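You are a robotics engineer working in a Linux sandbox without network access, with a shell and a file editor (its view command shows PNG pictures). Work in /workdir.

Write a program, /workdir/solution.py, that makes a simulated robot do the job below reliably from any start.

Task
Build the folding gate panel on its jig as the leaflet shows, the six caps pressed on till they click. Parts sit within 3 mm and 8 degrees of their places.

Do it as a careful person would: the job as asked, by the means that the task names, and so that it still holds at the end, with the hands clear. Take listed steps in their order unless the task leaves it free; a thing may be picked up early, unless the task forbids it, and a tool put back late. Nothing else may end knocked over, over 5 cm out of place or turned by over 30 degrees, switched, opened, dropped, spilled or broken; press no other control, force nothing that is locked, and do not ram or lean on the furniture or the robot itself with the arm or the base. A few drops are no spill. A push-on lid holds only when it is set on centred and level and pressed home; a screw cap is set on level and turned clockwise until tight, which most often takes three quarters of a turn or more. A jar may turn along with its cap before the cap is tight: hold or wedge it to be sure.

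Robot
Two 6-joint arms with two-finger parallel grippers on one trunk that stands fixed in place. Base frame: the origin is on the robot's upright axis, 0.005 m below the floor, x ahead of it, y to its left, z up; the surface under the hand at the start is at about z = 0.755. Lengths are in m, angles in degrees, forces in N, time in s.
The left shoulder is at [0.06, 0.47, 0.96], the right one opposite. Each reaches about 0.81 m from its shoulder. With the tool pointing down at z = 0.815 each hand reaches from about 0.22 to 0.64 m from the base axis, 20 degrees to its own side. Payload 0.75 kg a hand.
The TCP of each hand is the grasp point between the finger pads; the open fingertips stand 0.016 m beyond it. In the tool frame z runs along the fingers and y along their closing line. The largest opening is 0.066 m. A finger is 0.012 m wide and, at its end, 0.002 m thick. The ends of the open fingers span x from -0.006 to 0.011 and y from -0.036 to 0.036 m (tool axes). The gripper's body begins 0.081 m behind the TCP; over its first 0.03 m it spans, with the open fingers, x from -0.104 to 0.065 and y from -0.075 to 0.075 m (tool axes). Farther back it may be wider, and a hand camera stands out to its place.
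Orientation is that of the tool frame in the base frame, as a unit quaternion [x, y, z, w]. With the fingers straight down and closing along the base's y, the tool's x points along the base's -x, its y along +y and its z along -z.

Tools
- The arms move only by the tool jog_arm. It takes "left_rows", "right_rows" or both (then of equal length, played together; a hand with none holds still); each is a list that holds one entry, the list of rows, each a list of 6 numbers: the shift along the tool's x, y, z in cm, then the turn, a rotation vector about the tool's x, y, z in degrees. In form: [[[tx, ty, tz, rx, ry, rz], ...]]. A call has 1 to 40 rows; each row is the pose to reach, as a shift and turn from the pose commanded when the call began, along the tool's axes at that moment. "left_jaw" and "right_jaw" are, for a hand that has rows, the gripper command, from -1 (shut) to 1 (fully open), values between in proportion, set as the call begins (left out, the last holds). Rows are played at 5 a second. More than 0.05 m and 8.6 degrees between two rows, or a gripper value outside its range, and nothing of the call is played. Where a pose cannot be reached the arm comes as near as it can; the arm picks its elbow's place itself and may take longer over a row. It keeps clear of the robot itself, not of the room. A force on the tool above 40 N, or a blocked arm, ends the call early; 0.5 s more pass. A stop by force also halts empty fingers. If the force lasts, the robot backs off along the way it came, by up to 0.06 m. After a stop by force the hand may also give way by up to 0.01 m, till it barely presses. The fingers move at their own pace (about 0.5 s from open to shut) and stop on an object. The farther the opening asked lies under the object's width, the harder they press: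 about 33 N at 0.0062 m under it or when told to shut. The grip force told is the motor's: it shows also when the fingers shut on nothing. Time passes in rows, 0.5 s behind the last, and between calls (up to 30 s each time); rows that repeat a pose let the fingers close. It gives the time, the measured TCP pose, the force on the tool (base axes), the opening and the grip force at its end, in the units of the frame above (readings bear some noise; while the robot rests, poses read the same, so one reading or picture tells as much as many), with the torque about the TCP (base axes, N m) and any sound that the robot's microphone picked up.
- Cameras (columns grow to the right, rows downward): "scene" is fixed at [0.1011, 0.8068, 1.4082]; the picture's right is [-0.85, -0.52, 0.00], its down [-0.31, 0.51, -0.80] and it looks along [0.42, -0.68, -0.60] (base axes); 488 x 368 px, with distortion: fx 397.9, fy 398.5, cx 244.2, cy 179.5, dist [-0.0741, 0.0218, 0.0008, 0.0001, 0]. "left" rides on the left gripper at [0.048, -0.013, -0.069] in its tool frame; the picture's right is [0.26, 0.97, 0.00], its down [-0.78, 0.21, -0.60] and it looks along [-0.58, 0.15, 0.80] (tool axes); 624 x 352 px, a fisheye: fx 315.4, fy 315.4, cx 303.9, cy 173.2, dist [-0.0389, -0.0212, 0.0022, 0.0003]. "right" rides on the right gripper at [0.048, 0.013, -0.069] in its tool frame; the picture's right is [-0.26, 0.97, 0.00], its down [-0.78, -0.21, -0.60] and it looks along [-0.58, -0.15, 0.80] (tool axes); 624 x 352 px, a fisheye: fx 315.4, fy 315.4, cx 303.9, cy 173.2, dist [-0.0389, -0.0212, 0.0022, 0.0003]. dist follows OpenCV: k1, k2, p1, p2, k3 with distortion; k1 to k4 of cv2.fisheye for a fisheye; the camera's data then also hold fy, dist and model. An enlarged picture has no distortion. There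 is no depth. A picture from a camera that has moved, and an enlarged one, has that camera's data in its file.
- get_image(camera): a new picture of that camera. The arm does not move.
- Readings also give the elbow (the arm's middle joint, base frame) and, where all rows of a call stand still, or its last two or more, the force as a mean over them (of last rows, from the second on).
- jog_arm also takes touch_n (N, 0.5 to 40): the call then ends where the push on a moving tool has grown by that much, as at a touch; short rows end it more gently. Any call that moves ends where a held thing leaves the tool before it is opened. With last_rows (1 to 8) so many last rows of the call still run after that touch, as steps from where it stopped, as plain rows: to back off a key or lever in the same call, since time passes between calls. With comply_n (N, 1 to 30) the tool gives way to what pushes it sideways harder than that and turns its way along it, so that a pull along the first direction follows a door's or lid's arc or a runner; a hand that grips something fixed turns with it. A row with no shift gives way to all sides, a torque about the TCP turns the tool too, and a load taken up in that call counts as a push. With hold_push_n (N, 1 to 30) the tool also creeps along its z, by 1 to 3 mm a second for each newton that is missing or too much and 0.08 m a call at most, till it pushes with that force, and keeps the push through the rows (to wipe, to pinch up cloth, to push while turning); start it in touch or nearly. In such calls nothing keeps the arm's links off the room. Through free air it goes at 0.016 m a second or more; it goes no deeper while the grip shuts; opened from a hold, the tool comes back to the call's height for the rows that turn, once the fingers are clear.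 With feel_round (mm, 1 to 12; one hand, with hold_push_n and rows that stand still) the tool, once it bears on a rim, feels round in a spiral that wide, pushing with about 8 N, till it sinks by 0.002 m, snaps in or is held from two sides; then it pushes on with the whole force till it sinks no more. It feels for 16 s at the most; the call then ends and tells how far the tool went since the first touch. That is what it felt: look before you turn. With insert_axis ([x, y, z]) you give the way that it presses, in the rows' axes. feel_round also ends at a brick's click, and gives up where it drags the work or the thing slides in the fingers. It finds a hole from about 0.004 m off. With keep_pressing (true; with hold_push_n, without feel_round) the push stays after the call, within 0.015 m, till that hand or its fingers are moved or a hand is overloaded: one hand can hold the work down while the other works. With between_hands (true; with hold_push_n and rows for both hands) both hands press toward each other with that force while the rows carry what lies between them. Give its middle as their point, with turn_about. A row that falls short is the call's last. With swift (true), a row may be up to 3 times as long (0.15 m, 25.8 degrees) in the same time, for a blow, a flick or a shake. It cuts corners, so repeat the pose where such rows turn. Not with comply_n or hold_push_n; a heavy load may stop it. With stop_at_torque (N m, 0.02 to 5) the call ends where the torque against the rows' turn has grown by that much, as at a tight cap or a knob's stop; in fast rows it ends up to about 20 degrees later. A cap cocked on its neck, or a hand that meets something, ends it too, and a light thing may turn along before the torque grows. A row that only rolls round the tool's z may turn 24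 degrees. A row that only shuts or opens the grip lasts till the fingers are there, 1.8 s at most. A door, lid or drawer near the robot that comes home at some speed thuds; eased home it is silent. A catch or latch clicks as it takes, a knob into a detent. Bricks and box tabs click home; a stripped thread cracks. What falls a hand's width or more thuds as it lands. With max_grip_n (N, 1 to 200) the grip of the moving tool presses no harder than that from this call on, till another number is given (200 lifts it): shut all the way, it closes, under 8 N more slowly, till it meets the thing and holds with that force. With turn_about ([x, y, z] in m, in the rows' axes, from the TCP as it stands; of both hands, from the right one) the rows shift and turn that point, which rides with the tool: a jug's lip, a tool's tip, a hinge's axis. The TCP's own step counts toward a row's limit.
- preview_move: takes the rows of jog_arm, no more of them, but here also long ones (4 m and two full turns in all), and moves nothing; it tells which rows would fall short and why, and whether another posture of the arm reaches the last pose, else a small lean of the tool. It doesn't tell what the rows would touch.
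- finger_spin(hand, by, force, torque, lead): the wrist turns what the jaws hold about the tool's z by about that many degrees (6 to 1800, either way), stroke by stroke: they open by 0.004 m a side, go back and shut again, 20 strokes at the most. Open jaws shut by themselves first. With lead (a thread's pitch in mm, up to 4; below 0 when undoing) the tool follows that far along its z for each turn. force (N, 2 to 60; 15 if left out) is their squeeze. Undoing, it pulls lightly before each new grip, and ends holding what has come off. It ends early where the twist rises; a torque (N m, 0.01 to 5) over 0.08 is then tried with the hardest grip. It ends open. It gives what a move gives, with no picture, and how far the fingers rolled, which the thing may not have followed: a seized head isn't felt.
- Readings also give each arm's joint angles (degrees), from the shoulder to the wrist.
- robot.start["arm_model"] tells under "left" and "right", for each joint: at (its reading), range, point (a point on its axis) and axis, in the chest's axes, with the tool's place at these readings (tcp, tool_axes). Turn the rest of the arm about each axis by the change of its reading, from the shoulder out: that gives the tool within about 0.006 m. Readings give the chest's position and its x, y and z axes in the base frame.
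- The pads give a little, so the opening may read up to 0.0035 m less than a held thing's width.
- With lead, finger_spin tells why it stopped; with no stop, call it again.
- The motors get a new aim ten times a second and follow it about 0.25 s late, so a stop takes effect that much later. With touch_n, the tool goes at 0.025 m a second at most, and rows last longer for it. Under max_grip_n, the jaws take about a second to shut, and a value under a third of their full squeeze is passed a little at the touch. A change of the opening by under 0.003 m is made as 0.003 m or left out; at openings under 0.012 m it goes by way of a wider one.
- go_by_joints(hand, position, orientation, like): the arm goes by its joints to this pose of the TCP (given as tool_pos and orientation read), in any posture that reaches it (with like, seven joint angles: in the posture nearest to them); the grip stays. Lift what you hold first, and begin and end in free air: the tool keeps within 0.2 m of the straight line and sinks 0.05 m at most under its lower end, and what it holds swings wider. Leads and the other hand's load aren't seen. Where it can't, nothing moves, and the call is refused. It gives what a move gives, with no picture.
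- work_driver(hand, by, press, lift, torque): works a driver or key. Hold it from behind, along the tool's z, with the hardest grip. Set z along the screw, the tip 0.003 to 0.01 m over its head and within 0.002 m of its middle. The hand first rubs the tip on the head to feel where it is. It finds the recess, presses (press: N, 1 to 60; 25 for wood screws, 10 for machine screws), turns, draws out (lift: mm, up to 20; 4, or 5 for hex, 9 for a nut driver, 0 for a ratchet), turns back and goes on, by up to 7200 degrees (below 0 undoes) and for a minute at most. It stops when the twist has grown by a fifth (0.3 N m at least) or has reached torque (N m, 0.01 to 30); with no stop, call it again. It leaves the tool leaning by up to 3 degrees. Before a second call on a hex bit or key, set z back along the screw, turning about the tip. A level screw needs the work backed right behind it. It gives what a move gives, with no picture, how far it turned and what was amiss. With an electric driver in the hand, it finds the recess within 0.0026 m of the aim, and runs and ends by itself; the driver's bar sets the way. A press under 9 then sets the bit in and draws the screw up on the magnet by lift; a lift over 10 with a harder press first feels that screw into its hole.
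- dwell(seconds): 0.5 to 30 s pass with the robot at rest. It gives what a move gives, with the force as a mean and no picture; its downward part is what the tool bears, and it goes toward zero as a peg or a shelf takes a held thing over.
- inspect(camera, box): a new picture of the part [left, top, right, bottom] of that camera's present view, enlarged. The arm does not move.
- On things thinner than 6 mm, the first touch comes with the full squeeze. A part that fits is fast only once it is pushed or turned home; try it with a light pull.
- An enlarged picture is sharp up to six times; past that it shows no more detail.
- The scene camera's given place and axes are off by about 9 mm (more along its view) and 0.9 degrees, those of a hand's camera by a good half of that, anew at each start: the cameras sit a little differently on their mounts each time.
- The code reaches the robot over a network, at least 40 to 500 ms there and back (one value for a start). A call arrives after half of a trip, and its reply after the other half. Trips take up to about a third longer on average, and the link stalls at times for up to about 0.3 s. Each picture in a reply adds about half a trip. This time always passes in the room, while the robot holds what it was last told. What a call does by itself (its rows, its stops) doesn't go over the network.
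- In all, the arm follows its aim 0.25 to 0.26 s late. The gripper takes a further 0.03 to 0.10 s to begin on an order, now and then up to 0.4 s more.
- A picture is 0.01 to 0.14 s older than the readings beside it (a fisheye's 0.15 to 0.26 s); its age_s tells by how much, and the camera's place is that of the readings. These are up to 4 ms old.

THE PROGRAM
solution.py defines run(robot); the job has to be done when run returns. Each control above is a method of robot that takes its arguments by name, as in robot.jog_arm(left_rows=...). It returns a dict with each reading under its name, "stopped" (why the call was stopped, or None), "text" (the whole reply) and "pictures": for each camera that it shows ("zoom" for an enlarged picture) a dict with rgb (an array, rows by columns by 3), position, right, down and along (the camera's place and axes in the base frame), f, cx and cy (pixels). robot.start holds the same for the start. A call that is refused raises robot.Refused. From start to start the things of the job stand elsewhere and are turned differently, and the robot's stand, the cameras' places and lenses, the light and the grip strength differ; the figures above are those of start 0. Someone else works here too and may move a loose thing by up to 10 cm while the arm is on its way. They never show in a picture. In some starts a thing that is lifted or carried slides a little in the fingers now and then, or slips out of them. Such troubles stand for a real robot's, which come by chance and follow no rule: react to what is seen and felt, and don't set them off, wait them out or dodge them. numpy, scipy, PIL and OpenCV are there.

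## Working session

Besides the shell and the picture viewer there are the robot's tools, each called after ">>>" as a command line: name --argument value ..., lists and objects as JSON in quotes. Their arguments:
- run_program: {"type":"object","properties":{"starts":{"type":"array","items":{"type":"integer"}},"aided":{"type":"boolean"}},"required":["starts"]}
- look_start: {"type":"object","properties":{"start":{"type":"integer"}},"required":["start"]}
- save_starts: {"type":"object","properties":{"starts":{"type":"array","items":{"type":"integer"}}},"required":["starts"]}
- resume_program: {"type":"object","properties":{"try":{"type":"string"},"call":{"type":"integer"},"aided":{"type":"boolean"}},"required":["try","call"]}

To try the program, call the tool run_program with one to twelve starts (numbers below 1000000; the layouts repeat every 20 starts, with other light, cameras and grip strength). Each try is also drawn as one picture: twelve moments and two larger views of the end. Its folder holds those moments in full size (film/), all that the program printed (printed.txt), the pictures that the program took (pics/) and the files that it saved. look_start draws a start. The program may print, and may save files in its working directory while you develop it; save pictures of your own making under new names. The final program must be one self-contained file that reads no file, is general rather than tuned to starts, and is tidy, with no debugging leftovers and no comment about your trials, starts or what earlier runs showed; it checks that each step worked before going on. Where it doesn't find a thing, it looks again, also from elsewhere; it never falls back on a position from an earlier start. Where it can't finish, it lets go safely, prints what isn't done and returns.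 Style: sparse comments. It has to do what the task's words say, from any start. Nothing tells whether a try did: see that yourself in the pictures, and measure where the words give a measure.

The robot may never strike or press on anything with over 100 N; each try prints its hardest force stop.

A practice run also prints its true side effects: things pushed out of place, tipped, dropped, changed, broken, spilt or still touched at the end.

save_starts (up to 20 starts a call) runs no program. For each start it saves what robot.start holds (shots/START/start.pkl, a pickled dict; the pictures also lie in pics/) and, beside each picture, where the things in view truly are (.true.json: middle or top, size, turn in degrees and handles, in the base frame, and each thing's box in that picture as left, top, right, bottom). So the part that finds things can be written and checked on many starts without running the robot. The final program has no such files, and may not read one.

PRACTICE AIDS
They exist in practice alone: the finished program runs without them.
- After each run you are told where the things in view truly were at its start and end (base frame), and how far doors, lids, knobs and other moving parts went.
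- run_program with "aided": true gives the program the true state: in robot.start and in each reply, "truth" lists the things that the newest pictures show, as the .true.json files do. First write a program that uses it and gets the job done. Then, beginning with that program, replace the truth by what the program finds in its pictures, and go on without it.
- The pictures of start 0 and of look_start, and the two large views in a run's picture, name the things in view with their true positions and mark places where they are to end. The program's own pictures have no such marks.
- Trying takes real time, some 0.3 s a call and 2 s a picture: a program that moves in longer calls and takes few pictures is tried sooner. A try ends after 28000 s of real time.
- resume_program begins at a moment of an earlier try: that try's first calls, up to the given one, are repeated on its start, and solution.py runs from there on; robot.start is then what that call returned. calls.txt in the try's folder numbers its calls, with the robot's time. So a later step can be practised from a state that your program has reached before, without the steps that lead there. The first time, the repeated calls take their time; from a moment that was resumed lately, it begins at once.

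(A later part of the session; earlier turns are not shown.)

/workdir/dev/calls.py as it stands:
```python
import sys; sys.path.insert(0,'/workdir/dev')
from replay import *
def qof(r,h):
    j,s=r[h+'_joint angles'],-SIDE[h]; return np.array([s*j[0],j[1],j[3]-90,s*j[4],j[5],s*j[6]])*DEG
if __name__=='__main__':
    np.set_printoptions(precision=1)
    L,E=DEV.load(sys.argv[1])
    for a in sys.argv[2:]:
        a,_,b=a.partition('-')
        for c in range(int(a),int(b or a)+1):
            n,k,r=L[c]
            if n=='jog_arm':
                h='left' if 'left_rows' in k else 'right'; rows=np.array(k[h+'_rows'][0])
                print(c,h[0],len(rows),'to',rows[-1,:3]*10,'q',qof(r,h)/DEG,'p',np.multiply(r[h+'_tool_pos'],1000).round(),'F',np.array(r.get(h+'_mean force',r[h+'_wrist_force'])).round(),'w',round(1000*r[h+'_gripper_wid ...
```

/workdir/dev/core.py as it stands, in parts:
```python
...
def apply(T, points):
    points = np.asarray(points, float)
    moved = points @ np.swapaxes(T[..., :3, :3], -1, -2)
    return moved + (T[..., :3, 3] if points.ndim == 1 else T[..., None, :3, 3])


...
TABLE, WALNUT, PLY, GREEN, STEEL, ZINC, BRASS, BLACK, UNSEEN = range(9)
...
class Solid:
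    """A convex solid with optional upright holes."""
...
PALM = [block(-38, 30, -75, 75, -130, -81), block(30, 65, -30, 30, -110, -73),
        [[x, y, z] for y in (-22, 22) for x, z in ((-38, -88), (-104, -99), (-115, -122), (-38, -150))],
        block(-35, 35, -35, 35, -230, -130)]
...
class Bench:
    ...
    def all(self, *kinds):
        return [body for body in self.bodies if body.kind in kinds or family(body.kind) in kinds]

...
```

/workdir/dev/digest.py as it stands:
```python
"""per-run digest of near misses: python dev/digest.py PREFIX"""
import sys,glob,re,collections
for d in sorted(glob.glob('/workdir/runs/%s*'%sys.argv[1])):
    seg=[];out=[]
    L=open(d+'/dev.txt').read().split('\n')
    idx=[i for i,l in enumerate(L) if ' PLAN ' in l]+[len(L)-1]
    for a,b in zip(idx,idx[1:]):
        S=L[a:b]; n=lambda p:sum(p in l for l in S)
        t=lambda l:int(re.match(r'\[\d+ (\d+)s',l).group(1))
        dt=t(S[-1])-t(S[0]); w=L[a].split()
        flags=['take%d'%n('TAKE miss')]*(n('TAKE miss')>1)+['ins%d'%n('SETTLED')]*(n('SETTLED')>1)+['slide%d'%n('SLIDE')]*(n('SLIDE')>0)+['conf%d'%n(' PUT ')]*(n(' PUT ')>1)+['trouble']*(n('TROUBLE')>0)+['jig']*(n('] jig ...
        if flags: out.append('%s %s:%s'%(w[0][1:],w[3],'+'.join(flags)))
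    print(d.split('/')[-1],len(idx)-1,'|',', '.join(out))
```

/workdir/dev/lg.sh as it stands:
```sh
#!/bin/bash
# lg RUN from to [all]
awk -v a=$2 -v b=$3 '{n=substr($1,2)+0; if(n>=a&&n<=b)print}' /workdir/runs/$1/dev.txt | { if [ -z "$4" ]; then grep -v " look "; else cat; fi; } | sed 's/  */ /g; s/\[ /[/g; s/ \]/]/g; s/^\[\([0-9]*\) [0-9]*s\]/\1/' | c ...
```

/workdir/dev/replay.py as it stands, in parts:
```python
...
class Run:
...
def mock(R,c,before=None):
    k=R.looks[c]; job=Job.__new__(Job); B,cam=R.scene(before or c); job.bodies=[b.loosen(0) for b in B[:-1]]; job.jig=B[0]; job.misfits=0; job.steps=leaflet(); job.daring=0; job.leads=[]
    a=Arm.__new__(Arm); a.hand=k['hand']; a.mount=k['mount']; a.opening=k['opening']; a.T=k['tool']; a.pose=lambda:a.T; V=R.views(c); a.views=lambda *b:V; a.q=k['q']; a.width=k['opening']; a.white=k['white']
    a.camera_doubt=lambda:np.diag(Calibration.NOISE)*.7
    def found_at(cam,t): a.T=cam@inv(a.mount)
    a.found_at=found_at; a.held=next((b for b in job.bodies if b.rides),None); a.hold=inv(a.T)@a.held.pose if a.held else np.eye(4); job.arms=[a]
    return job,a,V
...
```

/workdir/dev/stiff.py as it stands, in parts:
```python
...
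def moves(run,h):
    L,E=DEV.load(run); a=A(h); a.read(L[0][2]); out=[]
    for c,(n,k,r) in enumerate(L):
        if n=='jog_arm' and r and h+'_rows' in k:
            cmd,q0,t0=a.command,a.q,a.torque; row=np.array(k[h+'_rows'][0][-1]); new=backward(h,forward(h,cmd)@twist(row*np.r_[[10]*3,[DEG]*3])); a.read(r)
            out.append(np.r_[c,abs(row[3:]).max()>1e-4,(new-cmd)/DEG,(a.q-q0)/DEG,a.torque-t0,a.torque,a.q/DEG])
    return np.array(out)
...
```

>>> run_program --starts '[100,101,104,105,106,107,110,112,114,116,117,118]' --aided true

```text
start 100: the program ran to its end; ended at 1884 s after 949 calls; force stops 0; side effects: none; picture: runs/032_start100/film.png
truly, at the start (base frame, m): gate jig middle [0.495, 0.057, 0.761], turned 5.0 degrees; gate post middle [0.518, 0.382, 0.777], turned -62.0 degrees; gate post middle [0.495, 0.425, 0.777], turned -62.0 degrees; gate post middle [0.472, 0.467, 0.777], turned -62.0 degrees; riveted slat middle [0.558, -0.192, 0.777], turned -82.0 degrees; plain slat middle [0.553, -0.152, 0.774], turned -82.0 degrees; riveted slat middle [0.569, -0.273, 0.777], turned -82.0 degrees; plain slat middle [0.564, -0.233, 0.774], turned -82.0 degrees; brass spacer middle [0.467, 0.287, 0.773], turned -62.0 degrees; brass spacer middle [0.52, 0.315, 0.773], turned -62.0 degrees; brass spacer middle [0.573, 0.344, 0.773], turned -62.0 degrees; brass spacer middle [0.626, 0.372, 0.773], turned -62.0 degrees; press cap middle [0.463, -0.354, 0.769], turned 174.0 degrees; press cap middle [0.514, -0.337, 0.769], turned 8.0 degrees; press cap middle [0.548, -0.319, 0.769], turned 51.0 degrees; press cap middle [0.587, -0.315, 0.769], turned -26.0 degrees
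truly, at the end (base frame, m): gate jig middle [0.495, 0.057, 0.761], turned 5.0 degrees; gate post middle [0.62, 0.068, 0.78], turned -175.0 degrees; gate post middle [0.496, 0.056, 0.78], turned 5.0 degrees; gate post middle [0.371, 0.046, 0.78], turned 5.0 degrees; riveted slat middle [0.557, 0.062, 0.784], turned -31.0 degrees; plain slat middle [0.557, 0.062, 0.785], turned -138.0 degrees; riveted slat middle [0.433, 0.051, 0.784], turned -31.0 degrees; plain slat middle [0.434, 0.051, 0.785], turned -139.0 degrees; brass spacer middle [0.628, -0.017, 0.781], turned -18.0 degrees; brass spacer middle [0.364, 0.13, 0.781], turned -36.0 degrees; brass spacer middle [0.612, 0.153, 0.785], turned -51.0 degrees; brass spacer middle [0.423, -0.022, 0.767], turned 66.0 degrees; press cap middle [0.379, -0.039, 0.794], turned -157.0 degrees; press cap middle [0.612, 0.153, 0.794], turned 47.0 degrees; press cap middle [0.488, 0.141, 0.794], turned 112.0 degrees; press cap middle [0.628, -0.017, 0.794], turned -37.0 degrees
Trying again: the post slipped out.
Trying again: the cap is not where it should be.
The panel is built and all six caps have clicked.
real 3367 s cpu 92 s

start 101: the program ran to its end; ended at 1250 s after 685 calls; force stops 0; side effects: none; picture: runs/032_start101/film.png
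truly, at the start (base frame, m): gate jig middle [0.451, -0.649, 0.753], turned -146.0 degrees; gate post middle [0.732, -0.482, 0.769], turned -133.0 degrees; gate post middle [0.764, -0.447, 0.769], turned -133.0 degrees; gate post middle [0.797, -0.411, 0.769], turned -133.0 degrees; riveted slat middle [0.293, -0.852, 0.768], turned -137.0 degrees; plain slat middle [0.323, -0.824, 0.765], turned -137.0 degrees; riveted slat middle [0.232, -0.908, 0.768], turned -137.0 degrees; plain slat middle [0.262, -0.88, 0.765], turned -137.0 degrees; brass spacer middle [0.625, -0.465, 0.764], turned -133.0 degrees; brass spacer middle [0.669, -0.506, 0.764], turned -133.0 degrees; brass spacer middle [0.713, -0.546, 0.764], turned -133.0 degrees; brass spacer middle [0.757, -0.587, 0.764], turned -133.0 degrees; press cap middle [0.137, -0.809, 0.749], turned -103.0 degrees; press cap middle [0.195, -0.918, 0.76], turned -177.0 degrees; press cap middle [0.206, -0.961, 0.76], turned -47.0 degrees; press cap middle [0.234, -0.992, 0.76], turned -47.0 degrees
truly, at the end (base frame, m): gate jig middle [0.451, -0.649, 0.753], turned -146.0 degrees; gate post middle [0.555, -0.58, 0.772], turned -146.0 degrees; gate post middle [0.45, -0.648, 0.772], turned -146.0 degrees; gate post middle [0.346, -0.718, 0.772], turned 34.0 degrees; riveted slat middle [0.399, -0.683, 0.775], turned -3.0 degrees; plain slat middle [0.398, -0.683, 0.776], turned -110.0 degrees; riveted slat middle [0.503, -0.614, 0.775], turned -3.0 degrees; plain slat middle [0.503, -0.614, 0.776], turned 70.0 degrees; brass spacer middle [0.508, -0.509, 0.776], turned -173.0 degrees; press cap middle [0.498, -0.719, 0.785], turned 8.0 degrees; press cap middle [0.602, -0.65, 0.785], turned -93.0 degrees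; press cap middle [0.508, -0.509, 0.785], turned -68.0 degrees; press cap middle [0.403, -0.578, 0.785], turned 34.0 degrees; press cap middle [0.299, -0.647, 0.785], turned 22.0 degrees
Trying again: the post is not where it should be.
Trying again: the post slipped out.
The panel is built and all six caps have clicked.
real 2720 s cpu 81 s

start 104: the program ran to its end; ended at 1357 s after 822 calls; force stops 0; side effects: none; picture: runs/032_start104/film.png
truly, at the start (base frame, m): gate jig middle [0.495, -0.225, 0.757], turned -179.0 degrees; gate post middle [0.583, 0.076, 0.773], turned -117.0 degrees; gate post middle [0.605, 0.119, 0.773], turned -117.0 degrees; gate post middle [0.626, 0.162, 0.773], turned -117.0 degrees; riveted slat middle [0.474, -0.459, 0.772], turned -99.0 degrees; plain slat middle [0.48, -0.418, 0.769], turned -99.0 degrees; riveted slat middle [0.461, -0.54, 0.772], turned -99.0 degrees; plain slat middle [0.468, -0.499, 0.769], turned -99.0 degrees; brass spacer middle [0.476, 0.063, 0.768], turned -117.0 degrees; brass spacer middle [0.529, 0.036, 0.768], turned -117.0 degrees; brass spacer middle [0.583, 0.009, 0.768], turned -117.0 degrees; brass spacer middle [0.637, -0.018, 0.768], turned -117.0 degrees; press cap middle [0.353, -0.589, 0.764], turned 45.0 degrees; press cap middle [0.39, -0.585, 0.764], turned -9.0 degrees; press cap middle [0.426, -0.608, 0.764], turned -53.0 degrees; press cap middle [0.473, -0.598, 0.764], turned -9.0 degrees
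truly, at the end (base frame, m): gate jig middle [0.495, -0.225, 0.757], turned -179.0 degrees; gate post middle [0.621, -0.224, 0.776], turned -179.0 degrees; gate post middle [0.496, -0.225, 0.776], turned -179.0 degrees; gate post middle [0.371, -0.227, 0.776], turned -179.0 degrees; riveted slat middle [0.558, -0.224, 0.779], turned 145.0 degrees; plain slat middle [0.558, -0.224, 0.78], turned 37.0 degrees; riveted slat middle [0.434, -0.226, 0.779], turned -36.0 degrees; plain slat middle [0.434, -0.226, 0.78], turned -143.0 degrees; brass spacer middle [0.622, -0.309, 0.776], turned -177.0 degrees; brass spacer middle [0.37, -0.142, 0.776], turned -133.0 degrees; brass spacer middle [0.372, -0.312, 0.78], turned -68.0 degrees; brass spacer middle [0.62, -0.139, 0.78], turned -146.0 degrees; press cap middle [0.619, -0.139, 0.789], turned -125.0 degrees; press cap middle [0.495, -0.14, 0.789], turned 72.0 degrees; press cap middle [0.622, -0.309, 0.789], turned -57.0 degrees; press cap middle [0.497, -0.31, 0.789], turned 31.0 degrees
Trying again: the cap is not where it should be.
The panel is built and all six caps have clicked.
real 2563 s cpu 98 s

start 105: the program ran to its end; ended at 1372 s after 904 calls; force stops 0; side effects: none; picture: runs/032_start105/film.png
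truly, at the start (base frame, m): gate jig middle [0.436, 0.0, 0.763], turned -20.0 degrees; gate post middle [0.438, 0.298, 0.779], turned -87.0 degrees; gate post middle [0.435, 0.346, 0.779], turned -87.0 degrees; gate post middle [0.433, 0.394, 0.779], turned -87.0 degrees; riveted slat middle [0.447, -0.249, 0.778], turned -88.0 degrees; plain slat middle [0.445, -0.208, 0.775], turned -88.0 degrees; riveted slat middle [0.45, -0.331, 0.778], turned -88.0 degrees; plain slat middle [0.449, -0.29, 0.775], turned -88.0 degrees; brass spacer middle [0.352, 0.233, 0.774], turned -87.0 degrees; brass spacer middle [0.412, 0.236, 0.774], turned -87.0 degrees; brass spacer middle [0.472, 0.24, 0.774], turned -87.0 degrees; brass spacer middle [0.532, 0.243, 0.774], turned -87.0 degrees; press cap middle [0.358, -0.403, 0.77], turned 63.0 degrees; press cap middle [0.389, -0.389, 0.77], turned 2.0 degrees; press cap middle [0.313, -0.383, 0.759], turned 138.0 degrees; press cap middle [0.473, -0.386, 0.77], turned 2.0 degrees
truly, at the end (base frame, m): gate jig middle [0.437, 0.001, 0.763], turned -19.0 degrees; gate post middle [0.319, 0.042, 0.782], turned -19.0 degrees; gate post middle [0.437, 0.0, 0.782], turned -19.0 degrees; gate post middle [0.555, -0.041, 0.782], turned -19.0 degrees; riveted slat middle [0.378, 0.021, 0.785], turned 124.0 degrees; plain slat middle [0.496, -0.021, 0.786], turned 17.0 degrees; riveted slat middle [0.496, -0.021, 0.785], turned 124.0 degrees; plain slat middle [0.377, 0.021, 0.786], turned -163.0 degrees; brass spacer middle [0.527, -0.122, 0.782], turned -108.0 degrees; brass spacer middle [0.583, 0.039, 0.786], turned 123.0 degrees; brass spacer middle [0.347, 0.122, 0.782], turned -119.0 degrees; brass spacer middle [0.29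, -0.038, 0.786], turned -177.0 degrees; press cap middle [0.347, 0.122, 0.796], turned 26.0 degrees; press cap middle [0.465, 0.08, 0.796], turned -36.0 degrees; press cap middle [0.409, -0.08, 0.796], turned 107.0 degrees; press cap middle [0.583, 0.039, 0.796], turned 73.0 degrees
Trying again: the post is not where it should be.
The panel is built and all six caps have clicked.
real 2926 s cpu 77 s

start 106: the program ran to its end; ended at 1672 s after 825 calls; force stops 0; side effects: none; picture: runs/032_start106/film.png
truly, at the start (base frame, m): gate jig middle [0.523, 0.059, 0.767], turned -80.0 degrees; gate post middle [0.485, 0.393, 0.783], turned -105.0 degrees; gate post middle [0.498, 0.439, 0.783], turned -105.0 degrees; gate post middle [0.51, 0.486, 0.783], turned -105.0 degrees; riveted slat middle [0.547, -0.175, 0.783], turned -83.0 degrees; plain slat middle [0.542, -0.135, 0.78], turned -83.0 degrees; riveted slat middle [0.557, -0.257, 0.783], turned -83.0 degrees; plain slat middle [0.552, -0.216, 0.78], turned -83.0 degrees; brass spacer middle [0.383, 0.358, 0.779], turned -105.0 degrees; brass spacer middle [0.441, 0.342, 0.779], turned -105.0 degrees; brass spacer middle [0.499, 0.327, 0.779], turned -105.0 degrees; brass spacer middle [0.557, 0.312, 0.779], turned -105.0 degrees; press cap middle [0.46, -0.325, 0.774], turned 7.0 degrees; press cap middle [0.502, -0.32, 0.774], turned 7.0 degrees; press cap middle [0.543, -0.315, 0.774], turned 7.0 degrees; press cap middle [0.585, -0.31, 0.774], turned 7.0 degrees
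truly, at the end (base frame, m): gate jig middle [0.523, 0.059, 0.767], turned -80.0 degrees; gate post middle [0.545, -0.064, 0.786], turned -80.0 degrees; gate post middle [0.501, 0.182, 0.786], turned 100.0 degrees; gate post middle [0.524, 0.059, 0.786], turned 100.0 degrees; riveted slat middle [0.512, 0.12, 0.79], turned 64.0 degrees; plain slat middle [0.512, 0.12, 0.791], turned -44.0 degrees; riveted slat middle [0.535, -0.002, 0.79], turned 64.0 degrees; plain slat middle [0.535, -0.002, 0.791], turned -44.0 degrees; brass spacer middle [0.585, 0.197, 0.787], turned 154.0 degrees; brass spacer middle [0.462, -0.078, 0.787], turned -108.0 degrees; brass spacer middle [0.417, 0.167, 0.791], turned -116.0 degrees; brass spacer middle [0.629, -0.049, 0.791], turned -117.0 degrees; press cap middle [0.46, -0.325, 0.774], turned 7.0 degrees; press cap middle [0.502, -0.32, 0.774], turned 7.0 degrees; press cap middle [0.543, -0.315, 0.774], turned 7.0 degrees; press cap middle [0.585, -0.31, 0.774], turned 7.0 degrees
Trying again: the post is not where it should be.
Trying again: the right arm cannot reach there.
Trying again: the spacer cannot be set down as it is held.
Trying again: the fingers missed the spacer.
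Trying again: the spacer is not where it should be.
Trying again: the fingers missed the spacer.
Trying again: the spacer is not where it should be.
Trying again: the fingers missed the spacer.
Trying again: the spacer is not where it should be.
Giving up: a spacer could not be fitted.
Not fitted: 1 x spacer, 6 x cap
real 2632 s cpu 115 s

start 107: the program ran to its end; ended at 1640 s after 798 calls; force stops 0; side effects: none; picture: runs/032_start107/film.png
truly, at the start (base frame, m): gate jig middle [0.482, 0.013, 0.757], turned -79.0 degrees; gate post middle [0.395, 0.307, 0.773], turned -73.0 degrees; gate post middle [0.381, 0.353, 0.773], turned -73.0 degrees; gate post middle [0.367, 0.399, 0.773], turned -73.0 degrees; riveted slat middle [0.509, -0.235, 0.772], turned -79.0 degrees; plain slat middle [0.501, -0.195, 0.769], turned -79.0 degrees; riveted slat middle [0.524, -0.316, 0.772], turned -79.0 degrees; plain slat middle [0.517, -0.276, 0.769], turned -79.0 degrees; brass spacer middle [0.326, 0.223, 0.768], turned -73.0 degrees; brass spacer middle [0.384, 0.241, 0.768], turned -73.0 degrees; brass spacer middle [0.441, 0.258, 0.768], turned -73.0 degrees; brass spacer middle [0.499, 0.276, 0.768], turned -73.0 degrees; press cap middle [0.432, -0.391, 0.764], turned 11.0 degrees; press cap middle [0.382, -0.298, 0.753], turned 130.0 degrees; press cap middle [0.476, -0.368, 0.764], turned -126.0 degrees; press cap middle [0.552, -0.379, 0.764], turned 31.0 degrees
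truly, at the end (base frame, m): gate jig middle [0.482, 0.013, 0.757], turned -79.0 degrees; gate post middle [0.458, 0.135, 0.776], turned -79.0 degrees; gate post middle [0.482, 0.013, 0.776], turned 101.0 degrees; gate post middle [0.506, -0.109, 0.776], turned -79.0 degrees; riveted slat middle [0.471, 0.074, 0.779], turned 65.0 degrees; plain slat middle [0.47, 0.074, 0.78], turned -43.0 degrees; riveted slat middle [0.494, -0.048, 0.779], turned 65.0 degrees; plain slat middle [0.494, -0.048, 0.78], turned -43.0 degrees; brass spacer middle [0.423, -0.125, 0.776], turned -3.0 degrees; brass spacer middle [0.375, 0.119, 0.78], turned -62.0 degrees; press cap middle [0.542, 0.151, 0.789], turned 29.0 degrees; press cap middle [0.399, -0.003, 0.789], turned 50.0 degrees; press cap middle [0.566, 0.029, 0.789], turned -46.0 degrees; press cap middle [0.375, 0.119, 0.789], turned 40.0 degrees; press cap middle [0.589, -0.093, 0.789], turned 60.0 degrees; press cap middle [0.422, -0.125, 0.789], turned 51.0 degrees
Trying again: the post is not where it should be.
The panel is built and all six caps have clicked.
real 3078 s cpu 89 s

start 110: the program ran to its end; ended at 1653 s after 932 calls; force stops 0; side effects: none; picture: runs/032_start110/film.png
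truly, at the start (base frame, m): gate jig middle [0.539, 0.031, 0.759], turned -86.0 degrees; gate post middle [0.513, 0.35, 0.775], turned -105.0 degrees; gate post middle [0.526, 0.396, 0.775], turned -105.0 degrees; gate post middle [0.538, 0.442, 0.775], turned -105.0 degrees; riveted slat middle [0.537, -0.218, 0.775], turned -86.0 degrees; plain slat middle [0.534, -0.178, 0.772], turned -86.0 degrees; riveted slat middle [0.543, -0.3, 0.775], turned -86.0 degrees; plain slat middle [0.54, -0.259, 0.772], turned -86.0 degrees; brass spacer middle [0.411, 0.315, 0.771], turned -105.0 degrees; brass spacer middle [0.469, 0.299, 0.771], turned -105.0 degrees; brass spacer middle [0.527, 0.284, 0.771], turned -105.0 degrees; brass spacer middle [0.585, 0.268, 0.771], turned -105.0 degrees; press cap middle [0.404, -0.293, 0.756], turned 97.0 degrees; press cap middle [0.484, -0.361, 0.767], turned 4.0 degrees; press cap middle [0.601, -0.371, 0.767], turned -147.0 degrees; press cap middle [0.534, -0.36, 0.767], turned 32.0 degrees
truly, at the end (base frame, m): gate jig middle [0.54, 0.031, 0.759], turned -86.0 degrees; gate post middle [0.549, -0.094, 0.778], turned -86.0 degrees; gate post middle [0.531, 0.156, 0.778], turned 94.0 degrees; gate post middle [0.54, 0.031, 0.778], turned -86.0 degrees; riveted slat middle [0.535, 0.093, 0.782], turned 57.0 degrees; plain slat middle [0.544, -0.031, 0.783], turned -50.0 degrees; riveted slat middle [0.544, -0.031, 0.782], turned 58.0 degrees; plain slat middle [0.535, 0.093, 0.783], turned -50.0 degrees; brass spacer middle [0.464, -0.099, 0.779], turned -68.0 degrees; brass spacer middle [0.634, -0.088, 0.783], turned 114.0 degrees; brass spacer middle [0.616, 0.162, 0.779], turned -94.0 degrees; press cap middle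 [0.455, 0.024, 0.792], turned -15.0 degrees; press cap middle [0.616, 0.162, 0.792], turned 44.0 degrees; press cap middle [0.464, -0.1, 0.792], turned -86.0 degrees; press cap middle [0.624, 0.037, 0.792], turned 72.0 degrees; press cap middle [0.633, -0.088, 0.792], turned 73.0 degrees
Trying again: the cap is not where it should be.
The panel is built and all six caps have clicked.
real 3330 s cpu 104 s

start 112: the program ran to its end; ended at 1477 s after 756 calls; force stops 0; side effects: none; picture: runs/032_start112/film.png
truly, at the start (base frame, m): gate jig middle [0.469, -0.076, 0.759], turned -3.0 degrees; gate post middle [0.491, 0.199, 0.775], turned -91.0 degrees; gate post middle [0.491, 0.247, 0.775], turned -91.0 degrees; gate post middle [0.492, 0.295, 0.775], turned -91.0 degrees; riveted slat middle [0.48, -0.309, 0.774], turned -95.0 degrees; plain slat middle [0.484, -0.268, 0.771], turned -95.0 degrees; riveted slat middle [0.473, -0.391, 0.774], turned -95.0 degrees; plain slat middle [0.476, -0.35, 0.771], turned -95.0 degrees; brass spacer middle [0.4, 0.14, 0.77], turned -91.0 degrees; brass spacer middle [0.46, 0.139, 0.77], turned -91.0 degrees; brass spacer middle [0.52, 0.138, 0.77], turned -91.0 degrees; brass spacer middle [0.58, 0.137, 0.77], turned -91.0 degrees; press cap middle [0.356, -0.458, 0.766], turned -112.0 degrees; press cap middle [0.417, -0.424, 0.766], turned -81.0 degrees; press cap middle [0.448, -0.464, 0.766], turned -68.0 degrees; press cap middle [0.469, -0.418, 0.766], turned -4.0 degrees
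truly, at the end (base frame, m): gate jig middle [0.469, -0.076, 0.759], turned -3.0 degrees; gate post middle [0.595, -0.083, 0.778], turned 177.0 degrees; gate post middle [0.47, -0.076, 0.778], turned 177.0 degrees; gate post middle [0.344, -0.068, 0.778], turned 177.0 degrees; riveted slat middle [0.532, -0.079, 0.781], turned 140.0 degrees; plain slat middle [0.532, -0.079, 0.782], turned 33.0 degrees; riveted slat middle [0.407, -0.072, 0.781], turned -40.0 degrees; plain slat middle [0.406, -0.072, 0.782], turned -147.0 degrees; brass spacer middle [0.589, -0.168, 0.778], turned -137.0 degrees; brass spacer middle [0.6, 0.002, 0.782], turned -84.0 degrees; brass spacer middle [0.339, -0.153, 0.782], turned -126.0 degrees; press cap middle [0.475, 0.009, 0.791], turned -172.0 degrees; press cap middle [0.6, 0.002, 0.791], turned -121.0 degrees; press cap middle [0.349, 0.017, 0.791], turned -28.0 degrees; press cap middle [0.465, -0.16, 0.791], turned 46.0 degrees; press cap middle [0.59, -0.168, 0.791], turned -18.0 degrees
Trying again: the post is not where it should be.
The panel is built and all six caps have clicked.
real 2954 s cpu 81 s

start 114: the program ran to its end; ended at 1573 s after 945 calls; force stops 0; side effects: none; picture: runs/032_start114/film.png
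truly, at the start (base frame, m): gate jig middle [0.474, -0.094, 0.754], turned -93.0 degrees; gate post middle [0.452, 0.203, 0.77], turned -79.0 degrees; gate post middle [0.443, 0.25, 0.77], turned -79.0 degrees; gate post middle [0.433, 0.297, 0.77], turned -79.0 degrees; riveted slat middle [0.428, -0.349, 0.77], turned -87.0 degrees; plain slat middle [0.426, -0.308, 0.767], turned -87.0 degrees; riveted slat middle [0.432, -0.431, 0.77], turned -87.0 degrees; plain slat middle [0.43, -0.39, 0.767], turned -87.0 degrees; brass spacer middle [0.375, 0.126, 0.766], turned -79.0 degrees; brass spacer middle [0.434, 0.138, 0.766], turned -79.0 degrees; brass spacer middle [0.493, 0.15, 0.766], turned -79.0 degrees; brass spacer middle [0.552, 0.161, 0.766], turned -79.0 degrees; press cap middle [0.33, -0.492, 0.762], turned 3.0 degrees; press cap middle [0.365, -0.484, 0.762], turned 62.0 degrees; press cap middle [0.414, -0.488, 0.762], turned 3.0 degrees; press cap middle [0.456, -0.486, 0.762], turned 3.0 degrees
truly, at the end (base frame, m): gate jig middle [0.475, -0.094, 0.754], turned -93.0 degrees; gate post middle [0.475, -0.093, 0.773], turned 87.0 degrees; gate post middle [0.481, 0.032, 0.773], turned 87.0 degrees; gate post middle [0.469, -0.218, 0.773], turned 87.0 degrees; riveted slat middle [0.478, -0.031, 0.777], turned -129.0 degrees; plain slat middle [0.472, -0.155, 0.778], turned -57.0 degrees; riveted slat middle [0.472, -0.155, 0.777], turned -129.0 degrees; plain slat middle [0.479, -0.03, 0.778], turned 123.0 degrees; brass spacer middle [0.384, -0.214, 0.774], turned -58.0 degrees; brass spacer middle [0.396, 0.036, 0.778], turned -98.0 degrees; press cap middle [0.554, -0.222, 0.787], turned 102.0 degrees; press cap middle [0.56, -0.098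, 0.787], turned -166.0 degrees; press cap middle [0.397, 0.036, 0.787], turned 12.0 degrees; press cap middle [0.39, -0.089, 0.787], turned 25.0 degrees; press cap middle [0.384, -0.214, 0.787], turned -11.0 degrees; gate slat board middle [0.43, -0.4, 0.754], turned -87.0 degrees
The panel is built and all six caps have clicked.
real 3882 s cpu 109 s

start 116: the program ran to its end; ended at 1076 s after 667 calls; force stops 0; side effects: none; picture: runs/032_start116/film.png
truly, at the start (base frame, m): gate jig middle [0.546, -0.697, 0.769], turned -126.0 degrees; gate post middle [0.7, -0.44, 0.785], turned -127.0 degrees; gate post middle [0.729, -0.401, 0.785], turned -127.0 degrees; gate post middle [0.758, -0.363, 0.785], turned -127.0 degrees; riveted slat middle [0.383, -0.886, 0.784], turned -126.0 degrees; plain slat middle [0.407, -0.853, 0.781], turned -126.0 degrees; riveted slat middle [0.335, -0.952, 0.784], turned -126.0 degrees; plain slat middle [0.359, -0.919, 0.781], turned -126.0 degrees; brass spacer middle [0.592, -0.433, 0.78], turned -127.0 degrees; brass spacer middle [0.64, -0.469, 0.78], turned -127.0 degrees; brass spacer middle [0.688, -0.505, 0.78], turned -127.0 degrees; brass spacer middle [0.735, -0.542, 0.78], turned -127.0 degrees; press cap middle [0.217, -0.935, 0.776], turned -36.0 degrees; press cap middle [0.264, -0.944, 0.776], turned 149.0 degrees; press cap middle [0.285, -0.985, 0.776], turned -36.0 degrees; press cap middle [0.179, -0.928, 0.765], turned 94.0 degrees
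truly, at the end (base frame, m): gate jig middle [0.547, -0.697, 0.769], turned -126.0 degrees; gate post middle [0.621, -0.596, 0.788], turned -126.0 degrees; gate post middle [0.547, -0.697, 0.788], turned -126.0 degrees; gate post middle [0.473, -0.798, 0.788], turned -126.0 degrees; riveted slat middle [0.509, -0.748, 0.791], turned -163.0 degrees; plain slat middle [0.509, -0.748, 0.792], turned -90.0 degrees; riveted slat middle [0.583, -0.647, 0.791], turned -163.0 degrees; plain slat middle [0.584, -0.647, 0.792], turned -90.0 degrees; brass spacer middle [0.404, -0.747, 0.788], turned -160.0 degrees; brass spacer middle [0.552, -0.546, 0.792], turned -157.0 degrees; press cap middle [0.689, -0.646, 0.801], turned 70.0 degrees; press cap middle [0.615, -0.748, 0.801], turned -152.0 degrees; press cap middle [0.541, -0.848, 0.801], turned 5.0 degrees; press cap middle [0.552, -0.546, 0.801], turned 99.0 degrees; press cap middle [0.478, -0.647, 0.801], turned 94.0 degrees; press cap middle [0.404, -0.748, 0.801], turned 13.0 degrees
Trying again: the post slipped out.
The panel is built and all six caps have clicked.
real 2532 s cpu 50 s

start 117: the program ran to its end; ended at 1812 s after 934 calls; force stops 0; side effects: none; picture: runs/032_start117/film.png
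truly, at the start (base frame, m): gate jig middle [0.476, -0.08, 0.768], turned -93.0 degrees; gate post middle [0.484, 0.207, 0.784], turned -81.0 degrees; gate post middle [0.476, 0.255, 0.784], turned -81.0 degrees; gate post middle [0.469, 0.302, 0.784], turned -81.0 degrees; riveted slat middle [0.444, -0.327, 0.783], turned -93.0 degrees; plain slat middle [0.446, -0.286, 0.78], turned -93.0 degrees; riveted slat middle [0.44, -0.409, 0.783], turned -93.0 degrees; plain slat middle [0.442, -0.368, 0.78], turned -93.0 degrees; brass spacer middle [0.404, 0.135, 0.779], turned -81.0 degrees; brass spacer middle [0.463, 0.144, 0.779], turned -81.0 degrees; brass spacer middle [0.522, 0.153, 0.779], turned -81.0 degrees; brass spacer middle [0.582, 0.162, 0.779], turned -81.0 degrees; press cap middle [0.359, -0.438, 0.775], turned -16.0 degrees; press cap middle [0.387, -0.479, 0.775], turned 98.0 degrees; press cap middle [0.506, -0.49, 0.775], turned -162.0 degrees; press cap middle [0.304, -0.457, 0.765], turned 86.0 degrees
truly, at the end (base frame, m): gate jig middle [0.476, -0.08, 0.768], turned -93.0 degrees; gate post middle [0.469, -0.205, 0.787], turned 87.0 degrees; gate post middle [0.482, 0.046, 0.787], turned 87.0 degrees; gate post middle [0.476, -0.079, 0.787], turned -93.0 degrees; riveted slat middle [0.473, -0.142, 0.79], turned 51.0 degrees; plain slat middle [0.473, -0.142, 0.791], turned 123.0 degrees; riveted slat middle [0.479, -0.017, 0.79], turned -129.0 degrees; plain slat middle [0.479, -0.016, 0.791], turned 124.0 degrees; brass spacer middle [0.385, -0.201, 0.787], turned -61.0 degrees; brass spacer middle [0.567, 0.041, 0.787], turned -42.0 degrees; brass spacer middle [0.555, -0.209, 0.791], turned -131.0 degrees; brass spacer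 middle [0.398, 0.05, 0.791], turned -111.0 degrees; press cap middle [0.567, 0.042, 0.8], turned -69.0 degrees; press cap middle [0.561, -0.084, 0.8], turned 50.0 degrees; press cap middle [0.554, -0.209, 0.8], turned -122.0 degrees; press cap middle [0.384, -0.201, 0.8], turned 2.0 degrees
Trying again: the cap lies another way round.
The panel is built and all six caps have clicked.
real 3620 s cpu 109 s

start 118: the program ran to its end; ended at 1298 s after 713 calls; force stops 0; side effects: none; picture: runs/032_start118/film.png
truly, at the start (base frame, m): gate jig middle [0.605, -0.541, 0.77], turned -132.0 degrees; gate post middle [0.839, -0.312, 0.786], turned -119.0 degrees; gate post middle [0.862, -0.27, 0.786], turned -119.0 degrees; gate post middle [0.885, -0.228, 0.786], turned -119.0 degrees; riveted slat middle [0.424, -0.713, 0.786], turned -132.0 degrees; plain slat middle [0.451, -0.683, 0.783], turned -132.0 degrees; riveted slat middle [0.37, -0.775, 0.786], turned -132.0 degrees; plain slat middle [0.397, -0.744, 0.783], turned -132.0 degrees; brass spacer middle [0.731, -0.321, 0.782], turned -119.0 degrees; brass spacer middle [0.784, -0.35, 0.782], turned -119.0 degrees; brass spacer middle [0.836, -0.379, 0.782], turned -119.0 degrees; brass spacer middle [0.889, -0.408, 0.782], turned -119.0 degrees; press cap middle [0.231, -0.748, 0.777], turned -52.0 degrees; press cap middle [0.285, -0.775, 0.777], turned -42.0 degrees; press cap middle [0.317, -0.802, 0.777], turned -42.0 degrees; press cap middle [0.348, -0.83, 0.777], turned -42.0 degrees
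truly, at the end (base frame, m): gate jig middle [0.605, -0.541, 0.77], turned -132.0 degrees; gate post middle [0.687, -0.447, 0.789], turned -132.0 degrees; gate post middle [0.604, -0.541, 0.789], turned -132.0 degrees; gate post middle [0.521, -0.634, 0.789], turned -132.0 degrees; riveted slat middle [0.562, -0.588, 0.793], turned 12.0 degrees; plain slat middle [0.563, -0.587, 0.794], turned 85.0 degrees; riveted slat middle [0.645, -0.494, 0.793], turned 12.0 degrees; plain slat middle [0.646, -0.494, 0.794], turned 84.0 degrees; brass spacer middle [0.458, -0.578, 0.79], turned -87.0 degrees; brass spacer middle [0.488, -0.52, 0.776], turned -70.0 degrees; brass spacer middle [0.84, -0.402, 0.782], turned -128.0 degrees; press cap middle [0.231, -0.748, 0.777], turned -52.0 degrees; press cap middle [0.285, -0.775, 0.777], turned -42.0 degrees; press cap middle [0.317, -0.802, 0.777], turned -42.0 degrees; gate slat board middle [0.39, -0.751, 0.77], turned -132.0 degrees
Trying again: the spacer is not where it should be.
Trying again: no arm can bring a spacer to its place.
Giving up: a spacer could not be fitted.
Not fitted: 2 x spacer, 6 x cap
real 2251 s cpu 55 s
```

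```bash
cd /workdir; python dev/digest.py 032 | sed 's/[0-9]* [a-z]*:jig,\?//g' | cut -c1-330; grep -n "PLAN spacer\|DONE spacer" runs/032_start100/dev.txt | cut -c1-110; cat dev/tr.py
```

```text
032_start100 24 | 30 post:trouble, 53 post:conf3, 129 post:ins6+slide6+160s,  763 cap:ins2+jig, 898 cap:trouble
032_start101 20 | 21 post:trouble, 93 post:trouble,     634 press:FINGERTIP
032_start104 21 | 314 riveted:ins3, 583 cap:trouble,   
032_start105 20 | 50 post:ins4+slide12, 166 post:ins2, 217 post:trouble, 415 riveted:ins2, 537 spacer:ins3, 663 cap:ins3, 775 cap:ins2+jig, 825 cap:ins2, 
032_start106 32 | 23 post:take3, 128 post:trouble,     476 spacer:ins3+trouble, 540 spacer:trouble, 559 spacer:trouble, 577 spacer:trouble, 597 spacer:trouble, 648 spacer:trouble, 670 spacer:trouble, 694 spacer:trouble, 714 spacer:trouble, 732 spacer:trouble, 739 spacer:trouble, 746 spacer:trouble, 768 spacer:trouble, 790 spacer
032_start107 22 | 127 post:trouble, 139 post:slide1, 174 spacer:ins2,  284 riveted:ins2, 334 riveted:ins2+jig,  
032_start110 24 | 48 post:slide1, 122 post:ins2+slide5,  300 riveted:ins2,  457 plain:ins2+jig, 532 spacer:take2+ins2, 807 cap:trouble, 
032_start112 20 | 137 post:trouble, 180 spacer:ins2,  492 spacer:ins2,  
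032_start114 23 | 63 post:slide1, 133 post:slide2, 582 cap:ins3, 668 press:FINGERTIP, 750 cap:ins3, 833 press:FINGERTIP, 846 cap:ins3, 928 press:FINGERTIP
032_start116 18 | 56 post:trouble, 213 riveted:ins2,  546 cap:ins3
032_start117 23 | 123 post:slide1, 166 post:ins2,  405 plain:ins2,  581 spacer:ins2, 627 cap:ins2+jig, 724 cap:ins3, 858 cap:trouble, 861 cap:take2+jig, 
032_start118 15 | 27 riveted:ins2, 119 plain:ins2, 182 post:slide1, 217 plain:ins2, 277 post:ins6+slide15+200s,  679 spacer:trouble
163:[232 420s] PLAN spacer left tilt 27 off 3 cost 12.75 rest [-62.5  -66.67  14.5   -0.  ]
181:[258 466s] PLAN spacer right tilt 45 off 3 cost 3.33 
206:[300 546s] DONE spacer ((1, -1),)
207:[300 546s] PLAN spacer left tilt 27 off 3 cost 6.47 
229:[334 611s] DONE spacer ((-1, 1),)
365:[548 1087s] PLAN spacer left tilt 27 off 3 cost 6.48 
391:[581 1142s] DONE spacer ((1, 1),)
396:[595 1171s] PLAN spacer left tilt 27 off 3 cost 6.47 
418:[625 1228s] DONE spacer ((-1, -1),)
import sys; sys.path.insert(0,'/workdir/dev')
from rivets import *
# tr.py RUN name calls... : truth (jig frame) and map
run=sys.argv[1]; R=Run(run); name=sys.argv[2]
for c in map(int,sys.argv[3:]):
    T=R.L[c][2].get('truth') or []; j=[t for t in T if 'jig' in t['name']] or [t for t in R.L[0][2]['truth'] if 'jig' in t['name']]; j=j[0]
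    J=level(*np.multiply(j['centre'][:2],1000),1000*j['foot_top_z'][0],j['yaw']*DEG); k=R.looks[max(x for x in R.looks if x<=c)]; P=k['bodies'][0][1]
    if abs(wrap(yaw_of(J)-yaw_of(P)))>1.5: J=J@spin('z',np.pi)
    print(c,'T',' '.join('%s(%.0f,%.0f,%.0f y%.0f t%.0f)'%(t['name'][:2],*apply(inv(J),np.multiply(t['centre'],1000)),wrap(t['yaw']*DEG-yaw_of(J),np.pi)/DEG,t['tilt']) for t in T if t['name'].endswith(name)))
    print('    M',' '.join('%s(%.0f,%.0f,%.0f y%.0f t%.0f m%.1f)'%(b[0][:2],*apply(inv(P)@b[1],[0,0,{'post':15.5,'riveted slat':5,'cap':7}.get(b[0],2)]),wrap(yaw_of(inv(P)@b[1]),np.pi)/DEG,np.arccos(min(1,b[1][2,2]))/DEG,b[4]) for b in k['bodies'] if b[0].endswith(name)))
```

```bash
cd /workdir && W=120 dev/lg.sh 032_start100 595 625; python dev/tr.py 032_start100 spacer 619 625 | cut -c1-200; echo; W=120 dev/lg.sh 032_start106 476 560 | grep -v "guides\|retry"; ls runs/032_start100/fit | awk '$1>"0608" && $1<"0630"'
```

```text
595 PLAN spacer left tilt 27 off 3 cost 6.47 
599 part 0.88 0.77/83 w 49.8 [0.27 -1.31 0. 0. 0. 0.]
602 part 1.00 0.99/143 w 27.8 [0.01 0.02 0. 0. 0. 0.]
604 TAKE miss [0.34 -0.42 0.72] push 0.29 lift 0.0
608 load 0.98 0.96/109 w 15.4 [0.14 0.03 -0.47 0.16 0.09 -0.]
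612 load 0.93 0.85/117 w 15.4 [-0.26 0.16 0.8 -0.05 0.09 -0.02]
612 guides [-125.33 -0.28]
615 load 0.97 0.92/108 w 15.4 [0.05 -0.04 0. 0.05 0. 0.]
616 SETTLED [-0.61 -0.36 1.21] play 0.00
617 DOWN 11.5 [-1.48 -0.98 1.89] push 1.22
618 DOWN 5.0 [-0.24 0.86 -1.59] push 2.18
620 retry 0.82 0.65 0.88 0.85 1 [0.02 -0.03 0.25]
620 load 0.88 0.85/88 w 14.9 [-0.24 0.83 0.37 0.11 -0.01 -0.06]
620 SEEN [-0. 0.01 -9.3]
625 PUT 0.88 0.76/91 col 0.97 [-0.42 0.58]
625 DONE spacer ((-1, -1),)
625 PLAN cap right tilt 27 off 3 cost 9.15 rest [-62.5 -66.67 14.5 0.]
619 T br(125,-84,30 y-23 t0) br(-126,84,30 y-71 t0) br(125,85,34 y-56 t0) br(-125,-85,36 y77 t1)
    M sp(-125,85,30 y-7 t0 m0.0) sp(125,85,34 y-7 t0 m0.0) sp(125,-86,30 y-7 t0 m0.0) sp(-120,-84,55 y-16 t0 m1.0)
625 T br(125,-84,30 y-23 t0) br(-126,84,30 y-71 t0) br(125,85,34 y-56 t0) br(-125,-85,34 y77 t0)
    M sp(-125,85,30 y-7 t0 m0.0) sp(125,85,34 y-7 t0 m0.0) sp(125,-86,30 y-7 t0 m0.0) sp(-126,-85,34 y-7 t0 m0.9)

476 part 0.99 0.97/89 w 50.0 [0.05 1.38 0. 0. 0. 0.]
476 PLAN spacer right tilt 40 off 3 cost 1.96 
482 part 1.00 0.97/64 w 50.3 [0.2 0.2 0. 0. 0. 0.]
485 part 1.00 0.98/88 w 28.3 [-0.04 -0.02 0. 0. 0. 0.]
490 TAKE miss [0.27 0.78 0.69] push 1.93 lift 3.67
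494 load 0.94 0.85/72 w 14.9 [0.51 -0.73 2.52 0.5 0.02 0.01]
498 load 0.93 0.85/73 w 14.9 [-0.56 0.25 -2.27 0.82 0.28 -0.02]
501 load 0.99 0.96/72 w 14.9 [0.02 -0.06 -0.03 -0.03 -0. 0.]
503 SETTLED [0.14 0.23 0.53] play 0.17
504 DOWN 11.5 [0.82 0.63 1.54] push 0.4
505 DOWN 5.0 [3.62 3.07 6.81] push 2.74
507 load 0.97 0.94/72 w 14.9 [-0.08 0.01 0.08 -0.1 0. -0.]
507 SEEN [3.27 3.42 -0.67]
511 load 0.77 0.57/69 w 14.9 [0.04 -0.08 0.02 -0.06 -0. -0.]
512 SETTLED [-0.03 -0.21 -0.46] play 0.00
513 DOWN 11.5 [0.21 0.16 1.16] push 0.66
514 DOWN 5.0 [1.27 0.65 5.51] push 3.97
516 load 0.81 0.64/73 w 14.9 [0.11 -0.04 0.04 -0.06 -0. -0.]
516 SEEN [1.13 0.72 -2.12]
520 load 0.80 0.59/70 w 14.6 [0.11 -0.07 -0.12 -0.1 -0.01 0.]
525 SETTLED [-0.25 0.81 0.22] play 0.18
526 DOWN 11.5 [1.27 0.77 2.8] push 0.78
527 DOWN 5.0 [3.29 2.14 8.05] push 2.74
529 load 0.98 0.91/71 w 14.7 [0.38 -1.29 2.51 -24.34 -0.24 -0.07]
529 SEEN [2.3 1.37 2.66]
530 TROUBLE the right arm cannot reach there
535 TROUBLE the spacer cannot be set down as it is held
540 PLAN spacer right tilt 45 off 3 cost 8.89 
543 part 0.82 0.52/38 w 49.7 [-0.76 -0.25 0. 0. 0. 0.]
546 part 0.62 0.55/60 w 21.7 [-1.89 -3.67 13.5 0. 0. 0.]
551 TAKE miss [-0.57 -0.65 0.68] push -0.37 lift 2.04
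552 TROUBLE the fingers missed the spacer
559 PLAN spacer right tilt 45 off 3 cost 2.98 
0608.jpg
0612.jpg
0615.jpg
0620.jpg
0625.jpg
```

```bash
cd /workdir && cat > dev/moves.py <<'E'
"""when did things move that were not near the fingers: python dev/moves.py RUN [name]"""
import sys; sys.path.insert(0,'/workdir/dev')
from replay import *
R=Run(sys.argv[1]); name=sys.argv[2]; seen=[]
for c in range(int(sys.argv[3]),min(int(sys.argv[4]),len(R.L))):
    for t in R.L[c][2].get('truth') or []:
        if t['name'].endswith(name):
            p=np.multiply(t['centre'],1000)
            if all(norm(p-s[0])>2.5 for s in seen): seen.append([p,c,c,t['tilt'],t['yaw']])
            else: min(seen,key=lambda s:norm(p-s[0]))[2]=c
for s in seen: print(*s)
E
python dev/moves.py 032_start100 spacer 625 999; grep "PLAN\|DONE\|TROUBLE" runs/032_start100/dev.txt | tail -16 | cut -c1-80
```

```text
[627. -16. 781.] 625 949 0 -18.0
[362. 130. 781.] 625 949 0 -66.0
[612. 153. 785.] 625 949 0 -51.0
[378. -39. 785.] 625 756 0 -98.0
[375. -38. 783.] 757 757 1 -101.0
[423. -22. 767.] 758 949 0 66.0
[625 1228s] PLAN cap right tilt 27 off 3 cost 9.15 rest [-62.5  -66.67  14.5    
[654 1290s] PLAN cap left tilt 27 off 3 cost 0.11 
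[697 1380s] DONE cap ((1, 1),)
[697 1380s] PLAN cap right tilt 27 off 3 cost 9.15 rest [-62.5  -66.67  14.5    
[725 1433s] PLAN cap left tilt 27 off 3 cost 0.11 
[763 1508s] DONE cap ((0, 1),)
[763 1508s] PLAN cap right tilt 45 off 1 cost 8.17 
[829 1638s] DONE cap ((1, -1),)
[829 1638s] PLAN cap right tilt 35 off 4 cost 6.36 
[863 1702s] DONE cap ((-1, 1),)
[863 1702s] PLAN cap right tilt 27 off 3 cost 6.14 
[898 1774s] DONE cap ((0, -1),)
[898 1774s] PLAN cap right tilt 27 off 3 cost 6.23 
[902 1786s] TROUBLE the cap is not where it should be
[913 1806s] PLAN cap right tilt 27 off 3 cost 6.1 
[947 1876s] DONE cap ((-1, -1),)
```

```bash
cd /workdir && W=120 dev/lg.sh 032_start100 745 764; python dev/calls.py 032_start100 748-763 | cut -c1-150; python - <<'E'
import sys; sys.path.insert(0,'dev')
from replay import *
np.set_printoptions(precision=1,suppress=True,linewidth=150)
R=Run('032_start100')
for c in [c for c in R.looks if 745<c<763]:
    job,a,V=mock(R,c); T=a.T
    for sp in job.all('spacer'):
        pt=apply(inv(T),sp.place)
        if norm(pt)<200: print(c,pt,np.array([(Solid(s,UNSEEN).planes@np.r_[pt,1]).max() for s in PALM]))
for c in (756,757,758): print(c,R.L[c][0],R.L[c][2]['time_s'],R.L[c][2].get('heard'),[ (t['centre'],t['tilt']) for t in R.L[c][2]['truth'] if 'spacer' in t['name']])
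E
```

```text
747 retry 0.62 0.47 0.87 0.83 4 [-0.13 -0.31 -2.79]
747 load 0.87 0.83/113 w 14.6 [0.29 -0.15 -2.77 0.35 0.02 -0.]
749 SETTLED [0.69 0.07 0.88] play 0.12
750 DOWN 7.5 [0.14 -0.01 0.37] push 0.25
751 DOWN 2.5 [-0.14 -0.13 -0.36] push 0.46
753 load 0.88 0.78/112 w 14.6 [-0. 0.06 0.22 0.22 0.01 -0.01]
753 SEEN [0.1 -0.14 -6.63]
754 DOWN 1.0 [0.06 -0.2 0.11] push 0.04
755 PRESS [-0.33 -0.37 -2.07] [-1.29 1.61 4.12]
756 PRESS [-0.23 -0.43 -2.52] [-2.71 2.46 10.93]
757 PRESS [-0.24 -0.34 -2.6] [-1.67 1.43 14.59]
758 SOUND heard thud
758 PRESS [-0.4 -0.07 -2.77] [5.07 -4.72 17.09]
759 SOUND heard snap
759 PRESS [-0.42 -0.16 -3.78] [-3.44 4.36 19.17]
763 DONE cap ((0, 1),)
763 PLAN cap right tilt 45 off 1 cost 8.17 
748 l 5 to [-3.7  0.  -0.8] q [-44.4  33.9   2.2  29.2  35.6 116.1] p [479. 139. 821.] F [-6.  7.  3.] w 15 ['glide']
749 l 5 to [0.3 0.8 0. ] q [-44.4  33.9   2.2  29.2  35.7 116.1] p [479. 139. 821.] F [-6.  7.  1.] w 15 ['nudge']
750 l 6 to [-3.5  0.7  5.6] q [-44.5  34.5   2.2  29.7  35.4 115.4] p [478. 139. 816.] F [-5.  5.  4.] w 15 []
751 l 5 to [-1.  -0.1  4.4] q [-44.5  35.2   2.2  30.   35.  115.2] p [478. 139. 810.] F [-7.  7.  4.] w 15 []
754 l 5 to [-0.2 -0.2  1.3] q [-44.5  35.4   2.2  30.1  34.9 115. ] p [478. 139. 809.] F [-7.  7.  4.] w 15 []
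755 l 6 to [-5.8 -2.7  4.5] q [-44.5  35.6   2.1  29.8  34.8 115. ] p [478. 139. 807.] F [-1.  2.  4.] w 15 []
756 l 6 to [-6.5 -3.8  5.1] q [-44.5  35.7   2.   29.6  34.7 115.5] p [478. 139. 807.] F [-3.  2. 11.] w 15 []
757 l 6 to [-7.4 -4.2  5.4] q [-44.5  35.7   2.   29.7  34.8 115.4] p [478. 139. 807.] F [-2.  1. 15.] w 15 []
758 l 6 to [-6.7 -3.5  5.1] q [-44.5  35.7   2.   29.7  34.9 115. ] p [478. 139. 806.] F [ 5. -5. 17.] w 15 []
759 l 6 to [-2.5  0.3  2.7] q [-44.4  35.9   1.9  29.4  34.9 115.4] p [478. 139. 806.] F [-3.  4. 19.] w 15 []
760 l 10 to [ 28.   13.1 -24.4] q [-44.4  35.9   1.6  29.5  35.1 115.5] p [479. 139. 807.] F [-2.  2.  1.] w 15 []
761 l 4 to [ 0. -0.  0.] q [-44.4  35.9   1.6  29.3  34.8 115.9] p [479. 138. 806.] F [ 1. -1.  0.] w 28 []
762 l 11 to [ 28.6   4.3 -49.9] q [-44.4  31.3  -0.2  26.   40.8 120.3] p [480. 138. 852.] F [ 2. -1. -7.] w 28 []
763 l 3 to [ 0. -0.  0.] q [-44.4  31.2  -0.2  25.7  40.8 120.7] p [480. 138. 852.] F [ 3. -4. -6.] w 50 []
747 [-125.2   15.2  -17.2] [ 87.2 155.2  84.2 112.8]
747 [ 96.7 -15.7  93.1] [174.1 166.1 156.4 223.1]
753 [-119.4   13.9  -25.7] [ 81.4 149.4  74.8 104.3]
753 [103.5 -13.7  83.5] [164.5 156.5 145.9 213.5]
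756 jog_arm 1492.2 None [([0.627, -0.017, 0.781], 0), ([0.362, 0.13, 0.781], 0), ([0.613, 0.153, 0.785], 0), ([0.378, -0.039, 0.785], 0)]
757 jog_arm 1494.3 None [([0.627, -0.017, 0.781], 0), ([0.362, 0.13, 0.781], 0), ([0.613, 0.153, 0.785], 0), ([0.375, -0.038, 0.783], 1)]
758 jog_arm 1496.4 thud [([0.627, -0.017, 0.781], 0), ([0.364, 0.129, 0.781], 0), ([0.613, 0.153, 0.785], 0), ([0.423, -0.022, 0.767], 0)]
```

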